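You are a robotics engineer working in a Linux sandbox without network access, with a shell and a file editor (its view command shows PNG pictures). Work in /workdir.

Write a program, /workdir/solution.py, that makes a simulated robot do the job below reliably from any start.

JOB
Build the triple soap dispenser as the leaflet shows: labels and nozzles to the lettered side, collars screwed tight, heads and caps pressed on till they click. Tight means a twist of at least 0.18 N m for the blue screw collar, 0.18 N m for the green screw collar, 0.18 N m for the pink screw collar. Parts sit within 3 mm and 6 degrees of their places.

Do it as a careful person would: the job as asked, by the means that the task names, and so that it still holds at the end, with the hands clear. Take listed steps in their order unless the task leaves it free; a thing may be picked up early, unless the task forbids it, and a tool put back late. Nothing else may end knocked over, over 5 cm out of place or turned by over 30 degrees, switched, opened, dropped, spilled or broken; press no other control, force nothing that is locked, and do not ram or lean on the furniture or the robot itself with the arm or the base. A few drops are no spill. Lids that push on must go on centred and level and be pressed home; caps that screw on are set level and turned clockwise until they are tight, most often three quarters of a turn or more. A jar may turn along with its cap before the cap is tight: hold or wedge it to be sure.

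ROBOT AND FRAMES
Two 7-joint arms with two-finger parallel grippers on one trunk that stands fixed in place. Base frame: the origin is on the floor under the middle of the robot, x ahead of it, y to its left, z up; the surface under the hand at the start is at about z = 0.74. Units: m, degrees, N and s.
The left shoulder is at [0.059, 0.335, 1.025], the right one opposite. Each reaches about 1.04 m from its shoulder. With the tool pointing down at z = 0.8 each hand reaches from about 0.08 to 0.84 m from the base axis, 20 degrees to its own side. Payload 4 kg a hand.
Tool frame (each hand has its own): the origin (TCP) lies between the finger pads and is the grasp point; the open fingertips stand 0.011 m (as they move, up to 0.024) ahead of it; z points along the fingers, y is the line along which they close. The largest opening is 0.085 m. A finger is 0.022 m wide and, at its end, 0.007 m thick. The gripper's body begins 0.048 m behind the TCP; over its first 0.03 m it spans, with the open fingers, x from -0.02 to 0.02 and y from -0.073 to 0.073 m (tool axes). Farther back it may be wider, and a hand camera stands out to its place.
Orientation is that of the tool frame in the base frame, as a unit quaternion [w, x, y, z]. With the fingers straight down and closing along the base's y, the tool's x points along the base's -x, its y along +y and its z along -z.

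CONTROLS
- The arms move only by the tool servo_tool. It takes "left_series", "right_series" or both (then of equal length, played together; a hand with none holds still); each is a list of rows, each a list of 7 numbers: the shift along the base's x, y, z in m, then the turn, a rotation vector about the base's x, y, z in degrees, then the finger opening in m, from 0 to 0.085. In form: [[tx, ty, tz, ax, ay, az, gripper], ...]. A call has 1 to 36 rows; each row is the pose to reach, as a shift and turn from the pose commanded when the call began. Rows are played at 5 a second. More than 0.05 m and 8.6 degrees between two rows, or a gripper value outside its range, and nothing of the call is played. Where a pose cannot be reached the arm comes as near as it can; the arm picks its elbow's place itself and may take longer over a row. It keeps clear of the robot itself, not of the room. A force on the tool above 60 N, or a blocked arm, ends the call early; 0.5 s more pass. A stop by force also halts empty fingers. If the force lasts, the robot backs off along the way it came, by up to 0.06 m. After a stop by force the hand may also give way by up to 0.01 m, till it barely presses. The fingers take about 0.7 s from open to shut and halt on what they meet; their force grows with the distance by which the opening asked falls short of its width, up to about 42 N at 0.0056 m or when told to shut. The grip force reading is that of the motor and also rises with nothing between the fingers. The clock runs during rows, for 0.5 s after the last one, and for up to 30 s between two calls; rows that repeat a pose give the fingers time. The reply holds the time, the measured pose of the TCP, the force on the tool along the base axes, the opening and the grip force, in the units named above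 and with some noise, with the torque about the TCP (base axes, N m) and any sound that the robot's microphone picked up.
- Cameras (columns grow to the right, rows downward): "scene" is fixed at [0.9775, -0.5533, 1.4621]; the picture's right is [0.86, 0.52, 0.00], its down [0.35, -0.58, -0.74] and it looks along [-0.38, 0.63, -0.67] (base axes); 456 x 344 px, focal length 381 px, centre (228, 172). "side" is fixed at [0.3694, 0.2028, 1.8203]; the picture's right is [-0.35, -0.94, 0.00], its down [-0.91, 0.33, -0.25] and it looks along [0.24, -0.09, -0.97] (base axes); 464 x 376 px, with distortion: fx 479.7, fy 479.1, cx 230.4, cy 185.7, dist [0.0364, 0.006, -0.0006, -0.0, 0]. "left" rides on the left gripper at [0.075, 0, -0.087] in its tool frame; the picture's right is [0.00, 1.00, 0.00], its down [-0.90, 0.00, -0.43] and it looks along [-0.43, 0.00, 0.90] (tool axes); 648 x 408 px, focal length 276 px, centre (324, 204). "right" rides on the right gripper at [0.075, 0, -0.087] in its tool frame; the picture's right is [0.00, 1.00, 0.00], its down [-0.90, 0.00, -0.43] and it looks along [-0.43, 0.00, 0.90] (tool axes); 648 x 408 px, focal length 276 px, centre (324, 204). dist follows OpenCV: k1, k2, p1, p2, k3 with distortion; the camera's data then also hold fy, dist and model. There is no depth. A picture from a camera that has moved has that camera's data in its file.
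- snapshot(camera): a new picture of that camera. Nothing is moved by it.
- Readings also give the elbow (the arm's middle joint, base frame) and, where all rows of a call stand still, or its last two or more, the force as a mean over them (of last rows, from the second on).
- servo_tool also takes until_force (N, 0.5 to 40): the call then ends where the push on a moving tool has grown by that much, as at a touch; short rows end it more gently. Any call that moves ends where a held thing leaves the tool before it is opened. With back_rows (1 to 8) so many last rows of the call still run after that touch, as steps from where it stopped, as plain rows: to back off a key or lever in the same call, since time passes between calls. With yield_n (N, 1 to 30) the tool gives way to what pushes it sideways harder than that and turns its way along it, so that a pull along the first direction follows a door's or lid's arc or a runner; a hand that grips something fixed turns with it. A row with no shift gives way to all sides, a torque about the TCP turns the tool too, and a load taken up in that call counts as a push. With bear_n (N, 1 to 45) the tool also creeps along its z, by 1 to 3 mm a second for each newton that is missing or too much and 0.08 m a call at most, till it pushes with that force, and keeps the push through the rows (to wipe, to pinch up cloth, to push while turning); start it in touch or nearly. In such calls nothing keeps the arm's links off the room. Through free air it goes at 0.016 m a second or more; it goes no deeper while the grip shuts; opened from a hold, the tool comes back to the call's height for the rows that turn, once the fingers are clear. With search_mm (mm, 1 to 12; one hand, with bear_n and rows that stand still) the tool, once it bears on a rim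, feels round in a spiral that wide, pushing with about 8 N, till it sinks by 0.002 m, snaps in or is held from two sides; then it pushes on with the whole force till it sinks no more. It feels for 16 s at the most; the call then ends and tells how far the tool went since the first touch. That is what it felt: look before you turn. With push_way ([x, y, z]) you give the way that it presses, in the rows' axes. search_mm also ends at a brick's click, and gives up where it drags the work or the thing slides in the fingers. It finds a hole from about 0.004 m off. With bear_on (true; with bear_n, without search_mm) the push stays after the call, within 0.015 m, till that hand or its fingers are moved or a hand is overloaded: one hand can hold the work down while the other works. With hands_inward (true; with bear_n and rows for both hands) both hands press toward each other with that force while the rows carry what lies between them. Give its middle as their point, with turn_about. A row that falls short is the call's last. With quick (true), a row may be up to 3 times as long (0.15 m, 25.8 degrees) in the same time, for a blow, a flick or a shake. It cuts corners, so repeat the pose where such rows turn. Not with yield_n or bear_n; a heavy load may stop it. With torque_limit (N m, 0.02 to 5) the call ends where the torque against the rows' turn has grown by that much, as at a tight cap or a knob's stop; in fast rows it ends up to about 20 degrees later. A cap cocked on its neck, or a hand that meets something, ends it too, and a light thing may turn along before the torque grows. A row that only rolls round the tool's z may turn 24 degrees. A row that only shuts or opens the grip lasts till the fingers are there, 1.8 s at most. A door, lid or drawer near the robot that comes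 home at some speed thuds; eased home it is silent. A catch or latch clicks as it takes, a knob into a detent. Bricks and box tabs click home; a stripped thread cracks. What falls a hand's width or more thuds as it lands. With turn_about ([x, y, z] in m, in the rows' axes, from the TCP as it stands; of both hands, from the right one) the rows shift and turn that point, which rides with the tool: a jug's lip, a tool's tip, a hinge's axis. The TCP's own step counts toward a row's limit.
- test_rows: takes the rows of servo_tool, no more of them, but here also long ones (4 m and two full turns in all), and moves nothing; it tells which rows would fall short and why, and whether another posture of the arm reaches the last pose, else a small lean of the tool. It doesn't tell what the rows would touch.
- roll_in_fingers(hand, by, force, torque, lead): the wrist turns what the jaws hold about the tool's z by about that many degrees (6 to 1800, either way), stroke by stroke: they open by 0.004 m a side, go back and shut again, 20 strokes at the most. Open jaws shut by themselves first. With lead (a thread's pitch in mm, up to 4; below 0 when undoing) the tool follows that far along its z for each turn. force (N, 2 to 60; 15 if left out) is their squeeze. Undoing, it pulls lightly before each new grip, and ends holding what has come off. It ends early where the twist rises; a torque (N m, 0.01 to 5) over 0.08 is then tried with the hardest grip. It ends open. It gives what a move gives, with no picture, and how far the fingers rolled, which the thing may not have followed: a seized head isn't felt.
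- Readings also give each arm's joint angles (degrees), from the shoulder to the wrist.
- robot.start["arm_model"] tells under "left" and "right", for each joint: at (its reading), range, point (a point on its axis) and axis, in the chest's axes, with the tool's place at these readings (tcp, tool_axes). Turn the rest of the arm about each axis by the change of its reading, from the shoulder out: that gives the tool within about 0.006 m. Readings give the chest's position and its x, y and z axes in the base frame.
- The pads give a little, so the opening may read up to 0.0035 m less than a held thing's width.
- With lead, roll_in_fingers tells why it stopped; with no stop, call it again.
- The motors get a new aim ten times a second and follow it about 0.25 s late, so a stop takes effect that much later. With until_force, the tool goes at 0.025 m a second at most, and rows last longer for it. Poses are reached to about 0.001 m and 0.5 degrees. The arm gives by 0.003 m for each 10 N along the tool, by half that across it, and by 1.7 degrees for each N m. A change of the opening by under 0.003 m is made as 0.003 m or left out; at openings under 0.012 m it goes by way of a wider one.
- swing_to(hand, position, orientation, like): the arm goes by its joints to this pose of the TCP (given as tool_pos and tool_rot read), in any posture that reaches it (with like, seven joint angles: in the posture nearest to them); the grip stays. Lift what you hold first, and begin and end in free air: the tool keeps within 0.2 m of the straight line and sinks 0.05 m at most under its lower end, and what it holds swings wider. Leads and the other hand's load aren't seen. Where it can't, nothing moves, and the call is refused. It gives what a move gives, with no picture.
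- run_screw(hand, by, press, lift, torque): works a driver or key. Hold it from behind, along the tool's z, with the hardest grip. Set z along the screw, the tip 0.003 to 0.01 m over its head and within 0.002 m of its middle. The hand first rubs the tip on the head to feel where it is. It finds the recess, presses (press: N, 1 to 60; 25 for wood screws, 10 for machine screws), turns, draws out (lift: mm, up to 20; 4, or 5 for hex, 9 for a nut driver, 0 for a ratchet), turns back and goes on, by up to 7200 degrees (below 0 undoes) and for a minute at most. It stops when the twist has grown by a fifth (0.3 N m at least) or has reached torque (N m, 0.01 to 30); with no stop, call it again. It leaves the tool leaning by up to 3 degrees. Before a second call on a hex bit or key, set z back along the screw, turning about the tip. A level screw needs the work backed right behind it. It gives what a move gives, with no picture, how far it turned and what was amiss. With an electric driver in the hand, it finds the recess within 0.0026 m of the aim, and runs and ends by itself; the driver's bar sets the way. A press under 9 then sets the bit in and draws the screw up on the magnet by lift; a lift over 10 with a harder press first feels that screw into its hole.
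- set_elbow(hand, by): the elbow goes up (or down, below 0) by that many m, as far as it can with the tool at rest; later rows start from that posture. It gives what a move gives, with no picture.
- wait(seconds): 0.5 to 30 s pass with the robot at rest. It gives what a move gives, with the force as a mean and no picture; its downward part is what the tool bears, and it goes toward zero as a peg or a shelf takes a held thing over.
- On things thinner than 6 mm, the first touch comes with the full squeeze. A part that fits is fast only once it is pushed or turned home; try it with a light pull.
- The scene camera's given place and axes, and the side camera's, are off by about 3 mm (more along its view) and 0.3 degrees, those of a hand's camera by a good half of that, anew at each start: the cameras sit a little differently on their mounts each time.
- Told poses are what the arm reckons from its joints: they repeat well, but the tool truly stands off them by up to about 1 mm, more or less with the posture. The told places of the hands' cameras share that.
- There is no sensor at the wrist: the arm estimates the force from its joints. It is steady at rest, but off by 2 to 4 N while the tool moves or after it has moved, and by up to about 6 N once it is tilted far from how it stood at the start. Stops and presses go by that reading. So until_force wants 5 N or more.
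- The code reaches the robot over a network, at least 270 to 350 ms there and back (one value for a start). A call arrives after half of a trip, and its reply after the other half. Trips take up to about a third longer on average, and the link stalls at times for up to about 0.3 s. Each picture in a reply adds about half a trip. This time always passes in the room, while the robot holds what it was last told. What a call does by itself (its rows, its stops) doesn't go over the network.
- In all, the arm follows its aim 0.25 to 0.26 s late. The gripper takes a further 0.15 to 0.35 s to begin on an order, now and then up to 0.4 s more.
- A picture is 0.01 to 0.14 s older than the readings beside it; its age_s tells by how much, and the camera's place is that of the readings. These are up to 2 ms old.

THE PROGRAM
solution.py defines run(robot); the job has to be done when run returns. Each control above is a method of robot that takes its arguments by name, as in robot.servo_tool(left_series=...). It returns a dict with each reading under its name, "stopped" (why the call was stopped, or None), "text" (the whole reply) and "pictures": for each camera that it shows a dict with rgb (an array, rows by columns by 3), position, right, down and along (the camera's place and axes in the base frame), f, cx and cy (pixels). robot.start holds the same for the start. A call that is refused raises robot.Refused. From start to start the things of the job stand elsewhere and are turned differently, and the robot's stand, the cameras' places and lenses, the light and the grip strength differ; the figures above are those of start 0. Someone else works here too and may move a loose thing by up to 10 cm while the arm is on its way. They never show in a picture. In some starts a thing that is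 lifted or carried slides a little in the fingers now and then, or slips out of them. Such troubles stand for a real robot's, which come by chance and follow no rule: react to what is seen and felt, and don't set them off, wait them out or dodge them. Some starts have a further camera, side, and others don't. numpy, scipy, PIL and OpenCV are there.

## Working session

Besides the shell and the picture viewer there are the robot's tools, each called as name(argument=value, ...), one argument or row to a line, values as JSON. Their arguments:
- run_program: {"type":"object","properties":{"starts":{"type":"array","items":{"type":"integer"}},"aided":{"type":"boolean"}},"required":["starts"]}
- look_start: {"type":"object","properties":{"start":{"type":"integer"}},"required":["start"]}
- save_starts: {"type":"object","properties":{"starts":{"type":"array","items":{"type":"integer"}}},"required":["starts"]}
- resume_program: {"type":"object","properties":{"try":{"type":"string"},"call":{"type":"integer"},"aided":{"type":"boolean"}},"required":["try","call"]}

Start 0 reads:
time_s: 0.0
left_tool_pos: [0.4851, 0.2444, 1.036]
left_tool_rot: [0.0, 0.0, 1.0, 0.0]
left_wrist_force: [0.0, 0.0, 0.0]
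left_torque: [0.0, 0.0, 0.0]
left_grip_width: 0.0852
left_grip_force: 0.0
left_joint angles: [-8.7, 20.4, -28.4, 86.0, 9.9, 76.1, 159.4]
left_elbow: [0.2021, 0.3579, 1.42]
right_tool_pos: [0.451, -0.0902, 1.0567]
right_tool_rot: [0.0, 0.0, 1.0, 0.0]
right_wrist_force: [0.0, 0.0, 0.0]
right_torque: [0.0, 0.0, 0.0]
right_grip_width: 0.0852
right_grip_force: 0.0
right_joint angles: [15.2, 22.7, -24.8, 78.2, 9.4, 81.0, 140.3]
right_elbow: [0.2159, -0.294, 1.4142]
chest position: [0.0, -0.0001, 1.0249]
chest axes: [[1.0, 0.0, 0.0], [0.0, 1.0, 0.0], [0.0, 0.0, 1.0]]
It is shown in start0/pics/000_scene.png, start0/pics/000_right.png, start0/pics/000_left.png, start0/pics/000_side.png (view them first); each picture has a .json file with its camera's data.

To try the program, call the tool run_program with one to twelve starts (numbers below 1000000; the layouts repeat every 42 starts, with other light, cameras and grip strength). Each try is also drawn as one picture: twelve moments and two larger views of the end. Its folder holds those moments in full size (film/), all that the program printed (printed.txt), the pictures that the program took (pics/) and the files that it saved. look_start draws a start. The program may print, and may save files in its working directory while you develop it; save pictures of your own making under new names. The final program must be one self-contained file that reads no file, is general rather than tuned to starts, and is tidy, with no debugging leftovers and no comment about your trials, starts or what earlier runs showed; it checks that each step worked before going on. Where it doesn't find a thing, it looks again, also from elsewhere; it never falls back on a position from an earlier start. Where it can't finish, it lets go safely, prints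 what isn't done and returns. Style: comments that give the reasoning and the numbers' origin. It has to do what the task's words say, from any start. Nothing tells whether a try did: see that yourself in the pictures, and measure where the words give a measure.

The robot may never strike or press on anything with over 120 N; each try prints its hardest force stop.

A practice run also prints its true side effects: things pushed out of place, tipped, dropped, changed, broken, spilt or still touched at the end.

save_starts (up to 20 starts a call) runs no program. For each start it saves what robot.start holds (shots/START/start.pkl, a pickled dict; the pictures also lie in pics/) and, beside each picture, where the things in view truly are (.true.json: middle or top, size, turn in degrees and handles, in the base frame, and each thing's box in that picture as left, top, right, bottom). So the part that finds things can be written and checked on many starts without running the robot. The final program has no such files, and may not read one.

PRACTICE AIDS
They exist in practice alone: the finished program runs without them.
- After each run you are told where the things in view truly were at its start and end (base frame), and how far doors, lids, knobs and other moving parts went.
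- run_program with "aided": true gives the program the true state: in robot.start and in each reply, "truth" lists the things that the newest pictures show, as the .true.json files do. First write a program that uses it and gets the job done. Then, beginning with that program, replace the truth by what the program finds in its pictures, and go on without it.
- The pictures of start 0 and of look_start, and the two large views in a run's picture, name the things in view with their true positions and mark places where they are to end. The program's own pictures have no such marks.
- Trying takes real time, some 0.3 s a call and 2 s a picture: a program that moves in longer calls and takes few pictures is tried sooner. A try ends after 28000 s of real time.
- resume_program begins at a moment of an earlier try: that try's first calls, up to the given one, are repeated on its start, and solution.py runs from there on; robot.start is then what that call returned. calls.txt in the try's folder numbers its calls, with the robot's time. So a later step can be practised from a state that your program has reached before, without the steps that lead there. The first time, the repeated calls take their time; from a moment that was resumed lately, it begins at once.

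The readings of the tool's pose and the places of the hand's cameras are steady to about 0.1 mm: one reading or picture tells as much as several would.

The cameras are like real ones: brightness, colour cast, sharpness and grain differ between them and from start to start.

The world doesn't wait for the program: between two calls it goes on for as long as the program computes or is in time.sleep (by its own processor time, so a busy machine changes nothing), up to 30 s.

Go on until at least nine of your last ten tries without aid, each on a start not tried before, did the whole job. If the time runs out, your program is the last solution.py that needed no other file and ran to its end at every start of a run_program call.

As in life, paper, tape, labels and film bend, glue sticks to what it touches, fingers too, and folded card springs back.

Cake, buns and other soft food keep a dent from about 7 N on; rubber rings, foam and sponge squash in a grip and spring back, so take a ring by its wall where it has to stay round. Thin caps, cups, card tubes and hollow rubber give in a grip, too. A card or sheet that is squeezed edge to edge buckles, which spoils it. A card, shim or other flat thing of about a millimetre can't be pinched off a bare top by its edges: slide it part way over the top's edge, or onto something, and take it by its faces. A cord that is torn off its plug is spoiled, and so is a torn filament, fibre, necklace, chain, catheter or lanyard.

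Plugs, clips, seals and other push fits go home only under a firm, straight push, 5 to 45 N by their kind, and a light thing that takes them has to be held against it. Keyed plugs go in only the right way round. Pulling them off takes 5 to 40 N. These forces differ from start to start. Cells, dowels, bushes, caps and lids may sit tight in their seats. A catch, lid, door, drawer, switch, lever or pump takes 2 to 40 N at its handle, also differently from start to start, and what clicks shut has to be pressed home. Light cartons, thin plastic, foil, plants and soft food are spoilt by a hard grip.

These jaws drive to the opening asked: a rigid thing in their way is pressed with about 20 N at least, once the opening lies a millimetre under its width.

```bash
cd /workdir; ls -laR . | head -50; for f in start0/pics/*.json; do echo $f; cat $f; echo; done; nproc; free -g; python3 -c "import cv2, numpy, scipy, sys; print(cv2.__version__, numpy.__version__, scipy.__version__, sys.version)"
```

```text
.:
total 16
drwxr-xr-x  4 agent agent 4096 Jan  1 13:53 .
drwxr-xr-x 22 root  root  4096 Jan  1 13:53 ..
drwxr-xr-x  2 agent agent 4096 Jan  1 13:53 pics
drwxr-xr-x  3 agent agent 4096 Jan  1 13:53 start0

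./pics:
total 8
drwxr-xr-x 2 agent agent 4096 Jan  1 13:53 .
drwxr-xr-x 4 agent agent 4096 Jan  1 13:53 ..

./start0:
total 12
drwxr-xr-x 3 agent agent 4096 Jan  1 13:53 .
drwxr-xr-x 4 agent agent 4096 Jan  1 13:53 ..
drwxr-xr-x 2 agent agent 4096 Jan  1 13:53 pics

./start0/pics:
total 1296
drwxr-xr-x 2 agent agent   4096 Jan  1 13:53 .
drwxr-xr-x 3 agent agent   4096 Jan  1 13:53 ..
-rw-r--r-- 1 agent agent    189 Jan  1  1970 000_left.json
-rw-r--r-- 1 agent agent 369352 Jan  1  1970 000_left.png
-rw-r--r-- 1 agent agent    196 Jan  1  1970 000_right.json
-rw-r--r-- 1 agent agent 391919 Jan  1  1970 000_right.png
-rw-r--r-- 1 agent agent    198 Jan  1  1970 000_scene.json
-rw-r--r-- 1 agent agent 240223 Jan  1  1970 000_scene.png
-rw-r--r-- 1 agent agent    274 Jan  1  1970 000_side.json
-rw-r--r-- 1 agent agent 293311 Jan  1  1970 000_side.png
start0/pics/000_left.json
{"position": [0.41, 0.2453, 1.123], "right": [0.0014, 1.0, 0.0018], "down": [0.9024, -0.0021, 0.431], "along": [0.431, 0.001, -0.9024], "f": 276.4, "cx": 324.0, "cy": 204.0, "age_s": 0.119}
start0/pics/000_right.json
{"position": [0.3763, -0.0903, 1.1437], "right": [0.0014, 1.0, 0.0022], "down": [0.9021, -0.0023, 0.4315], "along": [0.4315, 0.0014, -0.9021], "f": 276.4, "cx": 324.0, "cy": 204.0, "age_s": 0.131}
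start0/pics/000_scene.json
{"position": [0.9775, -0.5533, 1.4621], "right": [0.8565, 0.5162, 0.0], "down": [0.3468, -0.5754, -0.7407], "along": [-0.3823, 0.6344, -0.6718], "f": 380.8, "cx": 228.0, "cy": 172.0, "age_s": 0.119}
start0/pics/000_side.json
{"position": [0.3694, 0.2028, 1.8203], "right": [-0.3459, -0.9383, 0.0], "down": [-0.9077, 0.3347, -0.2533], "along": [0.2376, -0.0876, -0.9674], "f": 479.7, "cx": 230.4, "cy": 185.7, "fy": 479.1, "dist": [0.0364, 0.006, -0.0006, -0.0, 0], "model": "radial", "age_s": 0.135}
2
               total        used        free      shared  buff/cache   available
Mem:               3           0           3           0           0           3
Swap:              0           0           0
4.12.0 2.3.5 1.16.1 3.13.15 (main, Aug  5 2026, 12:25:43) [GCC 15.3.0]
```

View /workdir/start0/pics/000_scene.png

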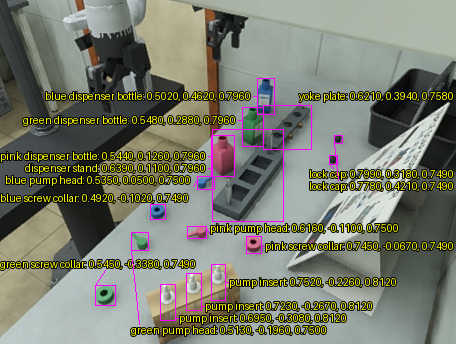

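View /workdir/start0/pics/000_right.png

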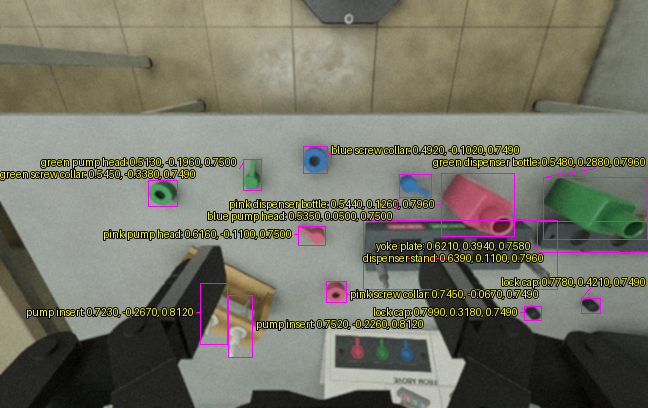

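View /workdir/start0/pics/000_left.png

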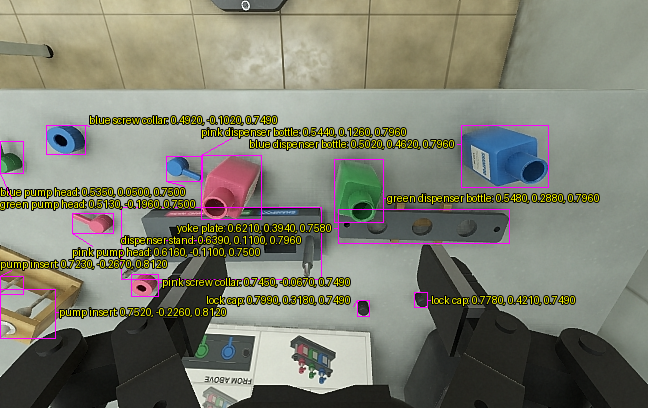

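View /workdir/start0/pics/000_side.png

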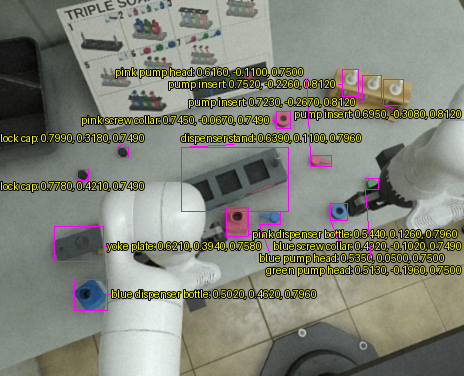

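save_starts(
  starts=[0,1,2,3,4,5,6,7,8,9,10,11,12,13,14,15,16,17,18,19],
)

```text
shots/0: start.pkl, pics/000_scene.true.json, pics/000_right.true.json, pics/000_left.true.json, pics/000_side.true.json
shots/1: start.pkl, pics/000_scene.true.json, pics/000_right.true.json, pics/000_left.true.json, pics/000_side.true.json
shots/2: start.pkl, pics/000_scene.true.json, pics/000_right.true.json, pics/000_left.true.json, pics/000_side.true.json
shots/3: start.pkl, pics/000_scene.true.json, pics/000_right.true.json, pics/000_left.true.json, pics/000_side.true.json
shots/4: start.pkl, pics/000_scene.true.json, pics/000_right.true.json, pics/000_left.true.json, pics/000_side.true.json
shots/5: start.pkl, pics/000_scene.true.json, pics/000_right.true.json, pics/000_left.true.json, pics/000_side.true.json
shots/6: start.pkl, pics/000_scene.true.json, pics/000_right.true.json, pics/000_left.true.json, pics/000_side.true.json
shots/7: start.pkl, pics/000_scene.true.json, pics/000_right.true.json, pics/000_left.true.json, pics/000_side.true.json
shots/8: start.pkl, pics/000_scene.true.json, pics/000_right.true.json, pics/000_left.true.json, pics/000_side.true.json
shots/9: start.pkl, pics/000_scene.true.json, pics/000_right.true.json, pics/000_left.true.json, pics/000_side.true.json
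shots/10: start.pkl, pics/000_scene.true.json, pics/000_right.true.json, pics/000_left.true.json, pics/000_side.true.json
shots/11: start.pkl, pics/000_scene.true.json, pics/000_right.true.json, pics/000_left.true.json, pics/000_side.true.json
shots/12: start.pkl, pics/000_scene.true.json, pics/000_right.true.json, pics/000_left.true.json, pics/000_side.true.json
shots/13: start.pkl, pics/000_scene.true.json, pics/000_right.true.json, pics/000_left.true.json, pics/000_side.true.json
shots/14: start.pkl, pics/000_scene.true.json, pics/000_right.true.json, pics/000_left.true.json, pics/000_side.true.json
shots/15: start.pkl, pics/000_scene.true.json, pics/000_right.true.json, pics/000_left.true.json, pics/000_side.true.json
shots/16: start.pkl, pics/000_scene.true.json, pics/000_right.true.json, pics/000_left.true.json, pics/000_side.true.json
shots/17: start.pkl, pics/000_scene.true.json, pics/000_right.true.json, pics/000_left.true.json, pics/000_side.true.json
shots/18: start.pkl, pics/000_scene.true.json, pics/000_right.true.json, pics/000_left.true.json, pics/000_side.true.json
shots/19: start.pkl, pics/000_scene.true.json, pics/000_right.true.json, pics/000_left.true.json, pics/000_side.true.json
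```

```bash
cd /workdir; ls -R shots/0; for f in shots/0/pics/*left.true.json shots/0/pics/*scene.true.json; do echo $f; cat $f; echo; done; python3 -c "
import pickle
s=pickle.load(open('shots/0/start.pkl','rb'))
for k,v in s.items():
    if k=='pictures':
        for c,p in v.items(): print(c,{a:(b.shape if hasattr(b,'shape') else b) for a,b in p.items()})
    else: print(k,repr(v))
"
```

```text
shots/0:
pics
start.pkl

shots/0/pics:
000_left.json
000_left.png
000_left.true.json
000_right.json
000_right.png
000_right.true.json
000_scene.json
000_scene.png
000_scene.true.json
000_side.json
000_side.png
000_side.true.json
shots/0/pics/000_left.true.json
{"time_s": 0.0, "things": [{"name": "dispenser stand", "centre": [0.639, 0.11, 0.796], "size": [0.26, 0.08, 0.113], "yaw": -89.0, "tilt": 0, "foot_top_z": [0.74, 0.853], "box": [121, 207, 321, 279]}, {"name": "blue dispenser bottle", "centre": [0.502, 0.462, 0.796], "size": [0.048, 0.048, 0.113], "yaw": 18.0, "tilt": 0, "foot_top_z": [0.74, 0.853], "box": [461, 125, 548, 187]}, {"name": "pump insert", "centre": [0.752, -0.226, 0.812], "size": [0.027, 0.027, 0.12], "yaw": -125.0, "tilt": 0, "foot_top_z": [0.752, 0.872], "box": [0, 289, 55, 338]}, {"name": "green dispenser bottle", "centre": [0.548, 0.288, 0.796], "size": [0.048, 0.048, 0.113], "yaw": 78.0, "tilt": 0, "foot_top_z": [0.74, 0.853], "box": [334, 159, 383, 222]}, {"name": "pump insert", "centre": [0.723, -0.267, 0.812], "size": [0.027, 0.027, 0.12], "yaw": -125.0, "tilt": 0, "foot_top_z": [0.752, 0.872], "box": [0, 276, 23, 294]}, {"name": "pink dispenser bottle", "centre": [0.544, 0.126, 0.796], "size": [0.048, 0.048, 0.113], "yaw": 158.0, "tilt": 0, "foot_top_z": [0.74, 0.853], "box": [201, 155, 261, 219]}, {"name": "pump insert", "centre": [0.695, -0.308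, 0.812], "size": [0.027, 0.027, 0.12], "yaw": -125.0, "tilt": 0, "foot_top_z": [0.752, 0.872]}, {"name": "yoke plate", "centre": [0.621, 0.394, 0.758], "size": [0.254, 0.048, 0.008], "yaw": -92.0, "tilt": 0, "foot_top_z": [0.754, 0.762], "box": [338, 209, 509, 243]}, {"name": "blue screw collar", "centre": [0.492, -0.102, 0.749], "size": [0.034, 0.034, 0.018], "yaw": -97.0, "tilt": 0, "foot_top_z": [0.74, 0.758], "box": [46, 125, 85, 154]}, {"name": "blue pump head", "centre": [0.535, 0.05, 0.75], "size": [0.024, 0.048, 0.02], "yaw": 154.0, "tilt": 0, "foot_top_z": [0.74, 0.76], "box": [166, 156, 202, 181]}, {"name": "green screw collar", "centre": [0.545, -0.338, 0.749], "size": [0.034, 0.034, 0.018], "yaw": -135.0, "tilt": 0, "foot_top_z": [0.74, 0.758]}, {"name": "green pump head", "centre": [0.513, -0.196, 0.75], "size": [0.024, 0.048, 0.02], "yaw": -102.0, "tilt": 0, "foot_top_z": [0.74, 0.76], "box": [0, 141, 23, 173]}, {"name": "pink screw collar", "centre": [0.745, -0.067, 0.749], "size": [0.034, 0.034, 0.018], "yaw": -17.0, "tilt": 0, "foot_top_z": [0.74, 0.758], "box": [131, 274, 158, 296]}, {"name": "pink pump head", "centre": [0.616, -0.11, 0.75], "size": [0.024, 0.048, 0.02], "yaw": -32.0, "tilt": 0, "foot_top_z": [0.74, 0.76], "box": [72, 213, 113, 233]}, {"name": "lock cap", "centre": [0.799, 0.318, 0.749], "size": [0.021, 0.021, 0.019], "yaw": 87.0, "tilt": 0, "foot_top_z": [0.74, 0.759], "box": [357, 300, 369, 316]}, {"name": "lock cap", "centre": [0.778, 0.421, 0.749], "size": [0.021, 0.021, 0.019], "yaw": 14.0, "tilt": 0, "foot_top_z": [0.74, 0.759], "box": [414, 292, 427, 307]}]}
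shots/0/pics/000_scene.true.json
{"time_s": 0.0, "things": [{"name": "dispenser stand", "centre": [0.639, 0.11, 0.796], "size": [0.26, 0.08, 0.113], "yaw": -89.0, "tilt": 0, "foot_top_z": [0.74, 0.853], "box": [212, 129, 283, 221]}, {"name": "blue dispenser bottle", "centre": [0.502, 0.462, 0.796], "size": [0.048, 0.048, 0.113], "yaw": 18.0, "tilt": 0, "foot_top_z": [0.74, 0.853], "box": [257, 78, 274, 114]}, {"name": "pump insert", "centre": [0.752, -0.226, 0.812], "size": [0.027, 0.027, 0.12], "yaw": -125.0, "tilt": 0, "foot_top_z": [0.752, 0.872], "box": [211, 264, 225, 300]}, {"name": "green dispenser bottle", "centre": [0.548, 0.288, 0.796], "size": [0.048, 0.048, 0.113], "yaw": 78.0, "tilt": 0, "foot_top_z": [0.74, 0.853], "box": [242, 107, 263, 146]}, {"name": "pump insert", "centre": [0.723, -0.267, 0.812], "size": [0.027, 0.027, 0.12], "yaw": -125.0, "tilt": 0, "foot_top_z": [0.752, 0.872], "box": [186, 273, 201, 310]}, {"name": "pink dispenser bottle", "centre": [0.544, 0.126, 0.796], "size": [0.048, 0.048, 0.113], "yaw": 158.0, "tilt": 0, "foot_top_z": [0.74, 0.853], "box": [211, 135, 234, 176]}, {"name": "pump insert", "centre": [0.695, -0.308, 0.812], "size": [0.027, 0.027, 0.12], "yaw": -125.0, "tilt": 0, "foot_top_z": [0.752, 0.872], "box": [160, 284, 175, 320]}, {"name": "yoke plate", "centre": [0.621, 0.394, 0.758], "size": [0.254, 0.048, 0.008], "yaw": -92.0, "tilt": 0, "foot_top_z": [0.754, 0.762], "box": [263, 105, 311, 149]}, {"name": "blue screw collar", "centre": [0.492, -0.102, 0.749], "size": [0.034, 0.034, 0.018], "yaw": -97.0, "tilt": 0, "foot_top_z": [0.74, 0.758], "box": [150, 204, 165, 219]}, {"name": "blue pump head", "centre": [0.535, 0.05, 0.75], "size": [0.024, 0.048, 0.02], "yaw": 154.0, "tilt": 0, "foot_top_z": [0.74, 0.76], "box": [197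, 176, 214, 189]}, {"name": "green screw collar", "centre": [0.545, -0.338, 0.749], "size": [0.034, 0.034, 0.018], "yaw": -135.0, "tilt": 0, "foot_top_z": [0.74, 0.758], "box": [95, 285, 115, 305]}, {"name": "green pump head", "centre": [0.513, -0.196, 0.75], "size": [0.024, 0.048, 0.02], "yaw": -102.0, "tilt": 0, "foot_top_z": [0.74, 0.76], "box": [131, 232, 148, 250]}, {"name": "pink screw collar", "centre": [0.745, -0.067, 0.749], "size": [0.034, 0.034, 0.018], "yaw": -17.0, "tilt": 0, "foot_top_z": [0.74, 0.758], "box": [246, 236, 261, 253]}, {"name": "pink pump head", "centre": [0.616, -0.11, 0.75], "size": [0.024, 0.048, 0.02], "yaw": -32.0, "tilt": 0, "foot_top_z": [0.74, 0.76], "box": [187, 226, 206, 238]}, {"name": "lock cap", "centre": [0.799, 0.318, 0.749], "size": [0.021, 0.021, 0.019], "yaw": 87.0, "tilt": 0, "foot_top_z": [0.74, 0.759], "box": [329, 155, 337, 164]}, {"name": "lock cap", "centre": [0.778, 0.421, 0.749], "size": [0.021, 0.021, 0.019], "yaw": 14.0, "tilt": 0, "foot_top_z": [0.74, 0.759], "box": [334, 135, 342, 143]}]}
stopped None
text 'time_s: 0.0\nleft_tool_pos: [0.4851, 0.2444, 1.036]\nleft_tool_rot: [0.0, 0.0, 1.0, 0.0]\nleft_wrist_force: [0.0, 0.0, 0.0]\nleft_torque: [0.0, 0.0, 0.0]\nleft_grip_width: 0.0852\nleft_grip_force: 0.0\nleft_joint angles: [-8.7, 20.4, -28.4, 86.0, 9.9, 76.1, 159.4]\nleft_elbow: [0.2021, 0.3579, 1.42]\nright_tool_pos: [0.451, -0.0902, 1.0567]\nright_tool_rot: [0.0, 0.0, 1.0, 0.0]\nright_wrist_force: [0.0, 0.0, 0.0]\nright_torque: [0.0, 0.0, 0.0]\nright_grip_width: 0.0852\nright_grip_force: 0.0\nright_joint angles: [15.2, 22.7, -24.8, 78.2, 9.4, 81.0, 140.3]\nright_elbow: [0.2159, -0.294, 1.4142]\nchest position: [0.0, -0.0001, 1.0249]\nchest axes: [[1.0, 0.0, 0.0], [0.0, 1.0, 0.0], [0.0, 0.0, 1.0]]'
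time_s 0.0
left_tool_pos [0.4851, 0.2444, 1.036]
left_tool_rot [0.0, 0.0, 1.0, 0.0]
left_wrist_force [0.0, 0.0, 0.0]
left_torque [0.0, 0.0, 0.0]
left_grip_width 0.0852
left_grip_force 0.0
left_joint angles [-8.7, 20.4, -28.4, 86.0, 9.9, 76.1, 159.4]
left_elbow [0.2021, 0.3579, 1.42]
right_tool_pos [0.451, -0.0902, 1.0567]
right_tool_rot [0.0, 0.0, 1.0, 0.0]
right_wrist_force [0.0, 0.0, 0.0]
right_torque [0.0, 0.0, 0.0]
right_grip_width 0.0852
right_grip_force 0.0
right_joint angles [15.2, 22.7, -24.8, 78.2, 9.4, 81.0, 140.3]
right_elbow [0.2159, -0.294, 1.4142]
chest position [0.0, -0.0001, 1.0249]
chest axes [[1.0, 0.0, 0.0], [0.0, 1.0, 0.0], [0.0, 0.0, 1.0]]
scene {'position': (3,), 'right': (3,), 'down': (3,), 'along': (3,), 'f': 380.8, 'cx': 228.0, 'cy': 172.0, 'age_s': 0.119, 'rgb': (344, 456, 3)}
right {'position': (3,), 'right': (3,), 'down': (3,), 'along': (3,), 'f': 276.4, 'cx': 324.0, 'cy': 204.0, 'age_s': 0.131, 'rgb': (408, 648, 3)}
left {'position': (3,), 'right': (3,), 'down': (3,), 'along': (3,), 'f': 276.4, 'cx': 324.0, 'cy': 204.0, 'age_s': 0.119, 'rgb': (408, 648, 3)}
side {'position': (3,), 'right': (3,), 'down': (3,), 'along': (3,), 'f': 479.7, 'cx': 230.4, 'cy': 185.7, 'fy': 479.1, 'dist': (5,), 'model': 'radial', 'age_s': 0.135, 'rgb': (376, 464, 3)}
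arm_model {'left': {'at': [-8.71, 20.45, -28.41, 85.96, 9.88, 76.08, 159.44], 'range': [[-175.0, 175.0], [-126.0, 126.0], [-175.0, 175.0], [2.0, 145.0], [-175.0, 175.0], [-117.0, 117.0], [-175.0, 175.0]], 'point': [[0.06, 0.33, -0.1284], [0.0592, 0.3353, 0.0], [0.1309, 0.3527, 0.1971], [0.2015, 0.3579, 0.3953], [0.389, 0.2809, 0.3462], [0.4852, 0.2446, 0.3208], [0.4852, 0.2445, 0.1533]], 'axis': [[0.0, 0.0, -1.0], [-0.1515, 0.9885, 0.0], [0.3453, 0.0529, 0.937], [0.3075, 0.9369, -0.1662], [0.9088, -0.3409, -0.2405], [0.3513, 0.9363, 0.0003], [0.0002, 0.0002, -1.0]], 'slides': [False, False, False, False, False, False, False], 'tcp': [0.4852, 0.2445, 0.0113], 'tool_axes': [[-1.0, 0.0002, -0.0002], [0.0002, 1.0, 0.0002], [0.0002, 0.0002, -1.0]]}, 'right': {'at': [15.16, 22.72, -24.77, 78.23, 9.43, 81.03, 140.28], 'range': [[-175.0, 175.0], [-126.0, 126.0], [-175.0, 175.0], [2.0, 145.0], [-175.0, 175.0], [-117.0, 117.0], [-175.0, 175.0]], 'point': [[0.06, -0.33, -0.1284], [0.0614, -0.3352, 0.0], [0.1415, -0.3201, 0.1941], [0.216, -0.2939, 0.3891], [0.3706, -0.1574, 0.3578], [0.451, -0.0905, 0.3414], [0.451, -0.0903, 0.1739]], 'axis': [[0.0, 0.0, 1.0], [-0.2615, 0.9652, 0.0], [-0.3728, -0.101, -0.9224], [-0.6105, 0.7753, 0.1619], [-0.7601, -0.631, 0.1551], [-0.6387, 0.7694, -0.0001], [-0.0007, -0.0005, 1.0]], 'slides': [False, False, False, False, False, False, False], 'tcp': [0.4511, -0.0902, 0.0319], 'tool_axes': [[-1.0, 0.0004, -0.0007], [0.0004, 1.0, 0.0005], [0.0007, 0.0005, -1.0]]}}
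```

save_starts(
  starts=[20,21,22,23,24,25,26,27,28,29],
)

```text
shots/20: start.pkl, pics/000_scene.true.json, pics/000_right.true.json, pics/000_left.true.json, pics/000_side.true.json
shots/21: start.pkl, pics/000_scene.true.json, pics/000_right.true.json, pics/000_left.true.json, pics/000_side.true.json
shots/22: start.pkl, pics/000_scene.true.json, pics/000_right.true.json, pics/000_left.true.json, pics/000_side.true.json
shots/23: start.pkl, pics/000_scene.true.json, pics/000_right.true.json, pics/000_left.true.json, pics/000_side.true.json
shots/24: start.pkl, pics/000_scene.true.json, pics/000_right.true.json, pics/000_left.true.json, pics/000_side.true.json
shots/25: start.pkl, pics/000_scene.true.json, pics/000_right.true.json, pics/000_left.true.json, pics/000_side.true.json
shots/26: start.pkl, pics/000_scene.true.json, pics/000_right.true.json, pics/000_left.true.json, pics/000_side.true.json
shots/27: start.pkl, pics/000_scene.true.json, pics/000_right.true.json, pics/000_left.true.json, pics/000_side.true.json
shots/28: start.pkl, pics/000_scene.true.json, pics/000_right.true.json, pics/000_left.true.json, pics/000_side.true.json
shots/29: start.pkl, pics/000_scene.true.json, pics/000_right.true.json, pics/000_left.true.json, pics/000_side.true.json
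```

```bash
cd /workdir; mkdir -p tools view; cat > tools/mont.py <<'EOF'
import sys, numpy as np, cv2, pickle
def mont(ims, cols, w=None):
    if w: ims=[cv2.resize(i,(w,int(i.shape[0]*w/i.shape[1])),interpolation=cv2.INTER_AREA if w<i.shape[1] else cv2.INTER_CUBIC) for i in ims]
    H=max(i.shape[0] for i in ims); W=max(i.shape[1] for i in ims)
    rows=(len(ims)+cols-1)//cols
    out=np.zeros((rows*H,cols*W,3),np.uint8)
    for k,i in enumerate(ims):
        r,c=divmod(k,cols); out[r*H:r*H+i.shape[0],c*W:c*W+i.shape[1]]=i
    return out
def lab(i,t):
    i=np.ascontiguousarray(i); cv2.putText(i,str(t),(4,16),cv2.FONT_HERSHEY_SIMPLEX,0.55,(0,0,0),3); cv2.putText(i,str(t),(4,16),cv2.FONT_HERSHEY_SIMPLEX,0.55,(0,255,255),1); return i
EOF
python3 -c "
import sys; sys.path.insert(0,'tools')
from mont import *
ims=[]
for s in range(12):
    p=pickle.load(open(f'shots/{s}/start.pkl','rb'))['pictures']
    ims.append(lab(p['scene']['rgb'][:,:,::-1],f'{s} '+','.join(p.keys())))
cv2.imwrite('view/a.png',mont(ims,4))
p=pickle.load(open(f'shots/0/start.pkl','rb'))['pictures']
cv2.imwrite('view/b.png',cv2.resize(p['left']['rgb'][:,:,::-1],None,fx=2.5,fy=2.5,interpolation=cv2.INTER_CUBIC))
cv2.imwrite('view/c.png',cv2.resize(p['side']['rgb'][:,:,::-1],None,fx=3,fy=3,interpolation=cv2.INTER_CUBIC))
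"
```

```text
(no output)
```

View /workdir/view/a.png

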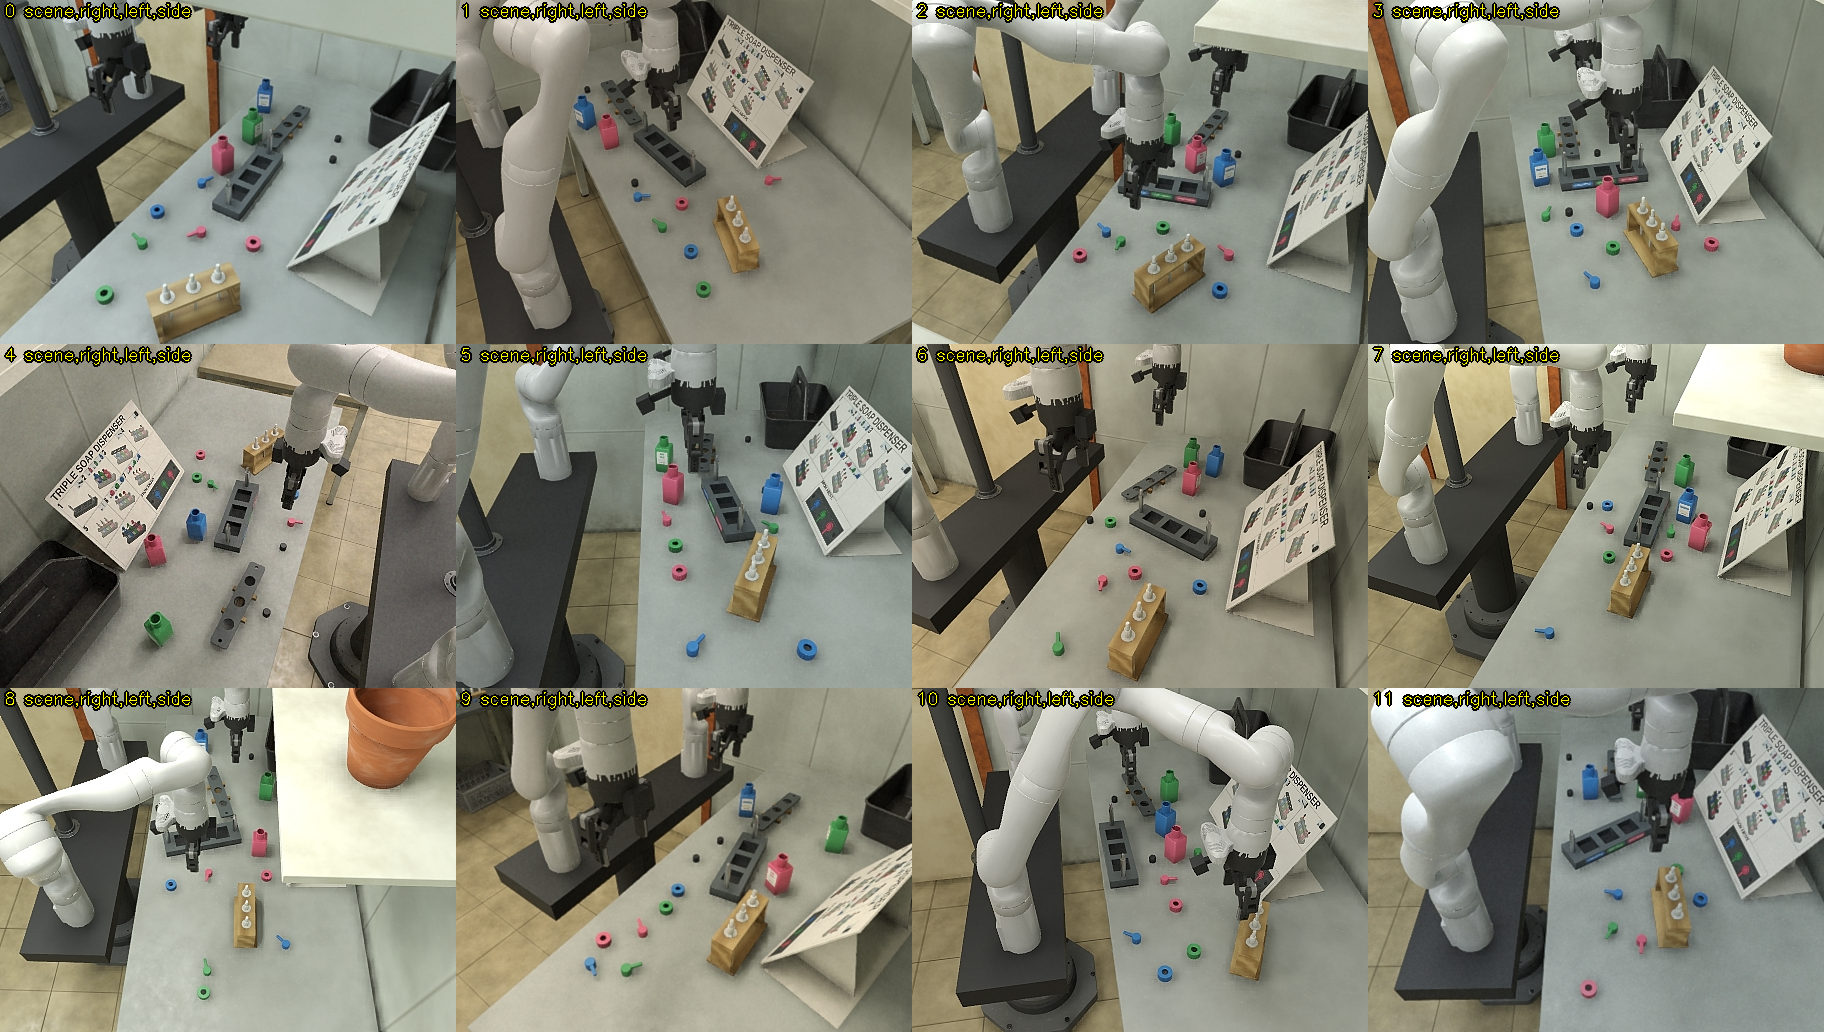

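View /workdir/view/b.png

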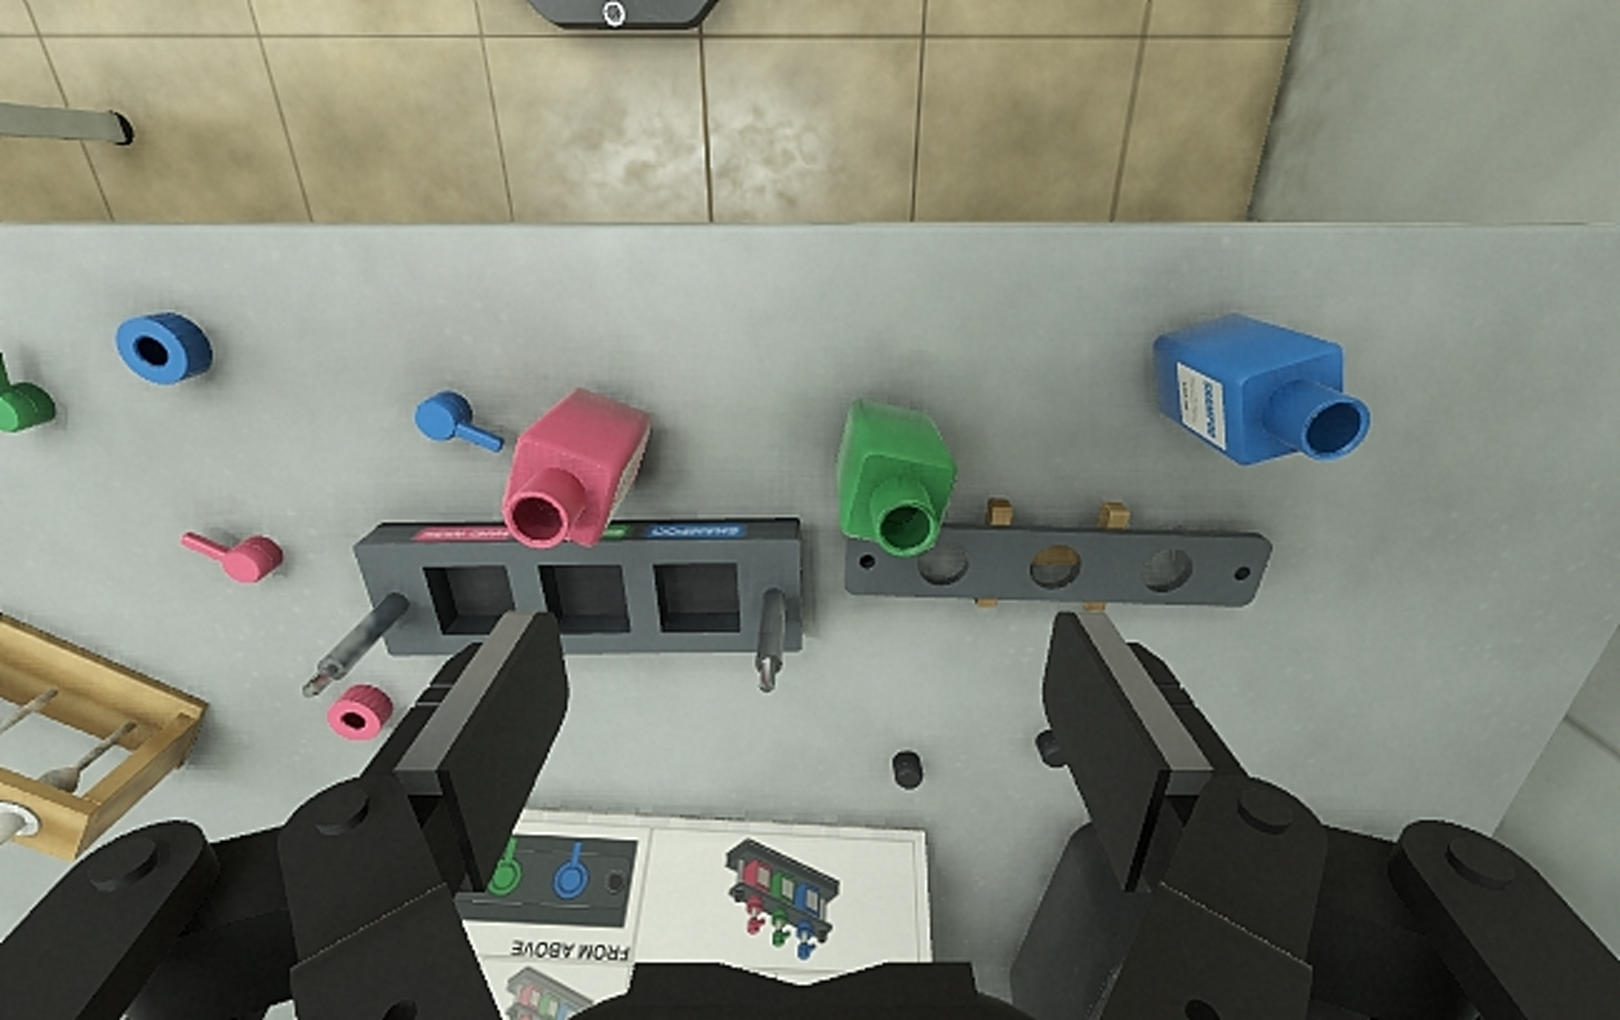

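View /workdir/view/c.png

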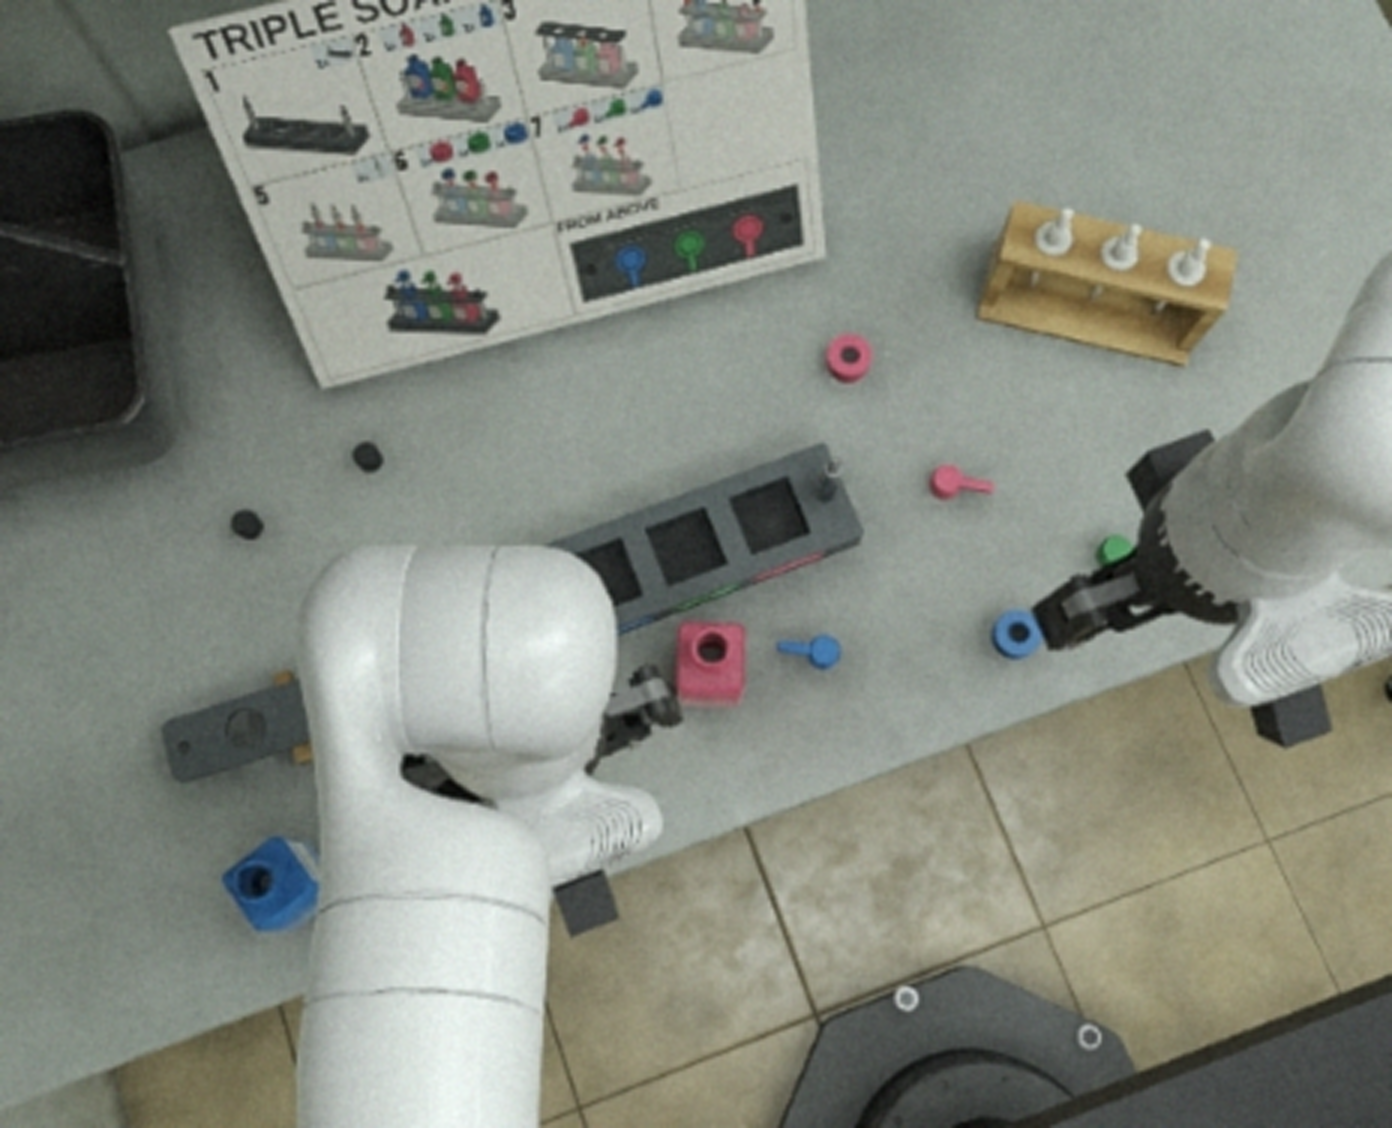

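save_starts(
  starts=[30,31,32,33,34,35,36,37,38,39,40,41],
)

```text
shots/30: start.pkl, pics/000_scene.true.json, pics/000_right.true.json, pics/000_left.true.json, pics/000_side.true.json
shots/31: start.pkl, pics/000_scene.true.json, pics/000_right.true.json, pics/000_left.true.json, pics/000_side.true.json
shots/32: start.pkl, pics/000_scene.true.json, pics/000_right.true.json, pics/000_left.true.json, pics/000_side.true.json
shots/33: start.pkl, pics/000_scene.true.json, pics/000_right.true.json, pics/000_left.true.json, pics/000_side.true.json
shots/34: start.pkl, pics/000_scene.true.json, pics/000_right.true.json, pics/000_left.true.json, pics/000_side.true.json
shots/35: start.pkl, pics/000_scene.true.json, pics/000_right.true.json, pics/000_left.true.json, pics/000_side.true.json
shots/36: start.pkl, pics/000_scene.true.json, pics/000_right.true.json, pics/000_left.true.json, pics/000_side.true.json
shots/37: start.pkl, pics/000_scene.true.json, pics/000_right.true.json, pics/000_left.true.json, pics/000_side.true.json
shots/38: start.pkl, pics/000_scene.true.json, pics/000_right.true.json, pics/000_left.true.json, pics/000_side.true.json
shots/39: start.pkl, pics/000_scene.true.json, pics/000_right.true.json, pics/000_left.true.json, pics/000_side.true.json
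shots/40: start.pkl, pics/000_scene.true.json, pics/000_right.true.json, pics/000_left.true.json, pics/000_side.true.json
shots/41: start.pkl, pics/000_scene.true.json, pics/000_right.true.json, pics/000_left.true.json, pics/000_side.true.json
```

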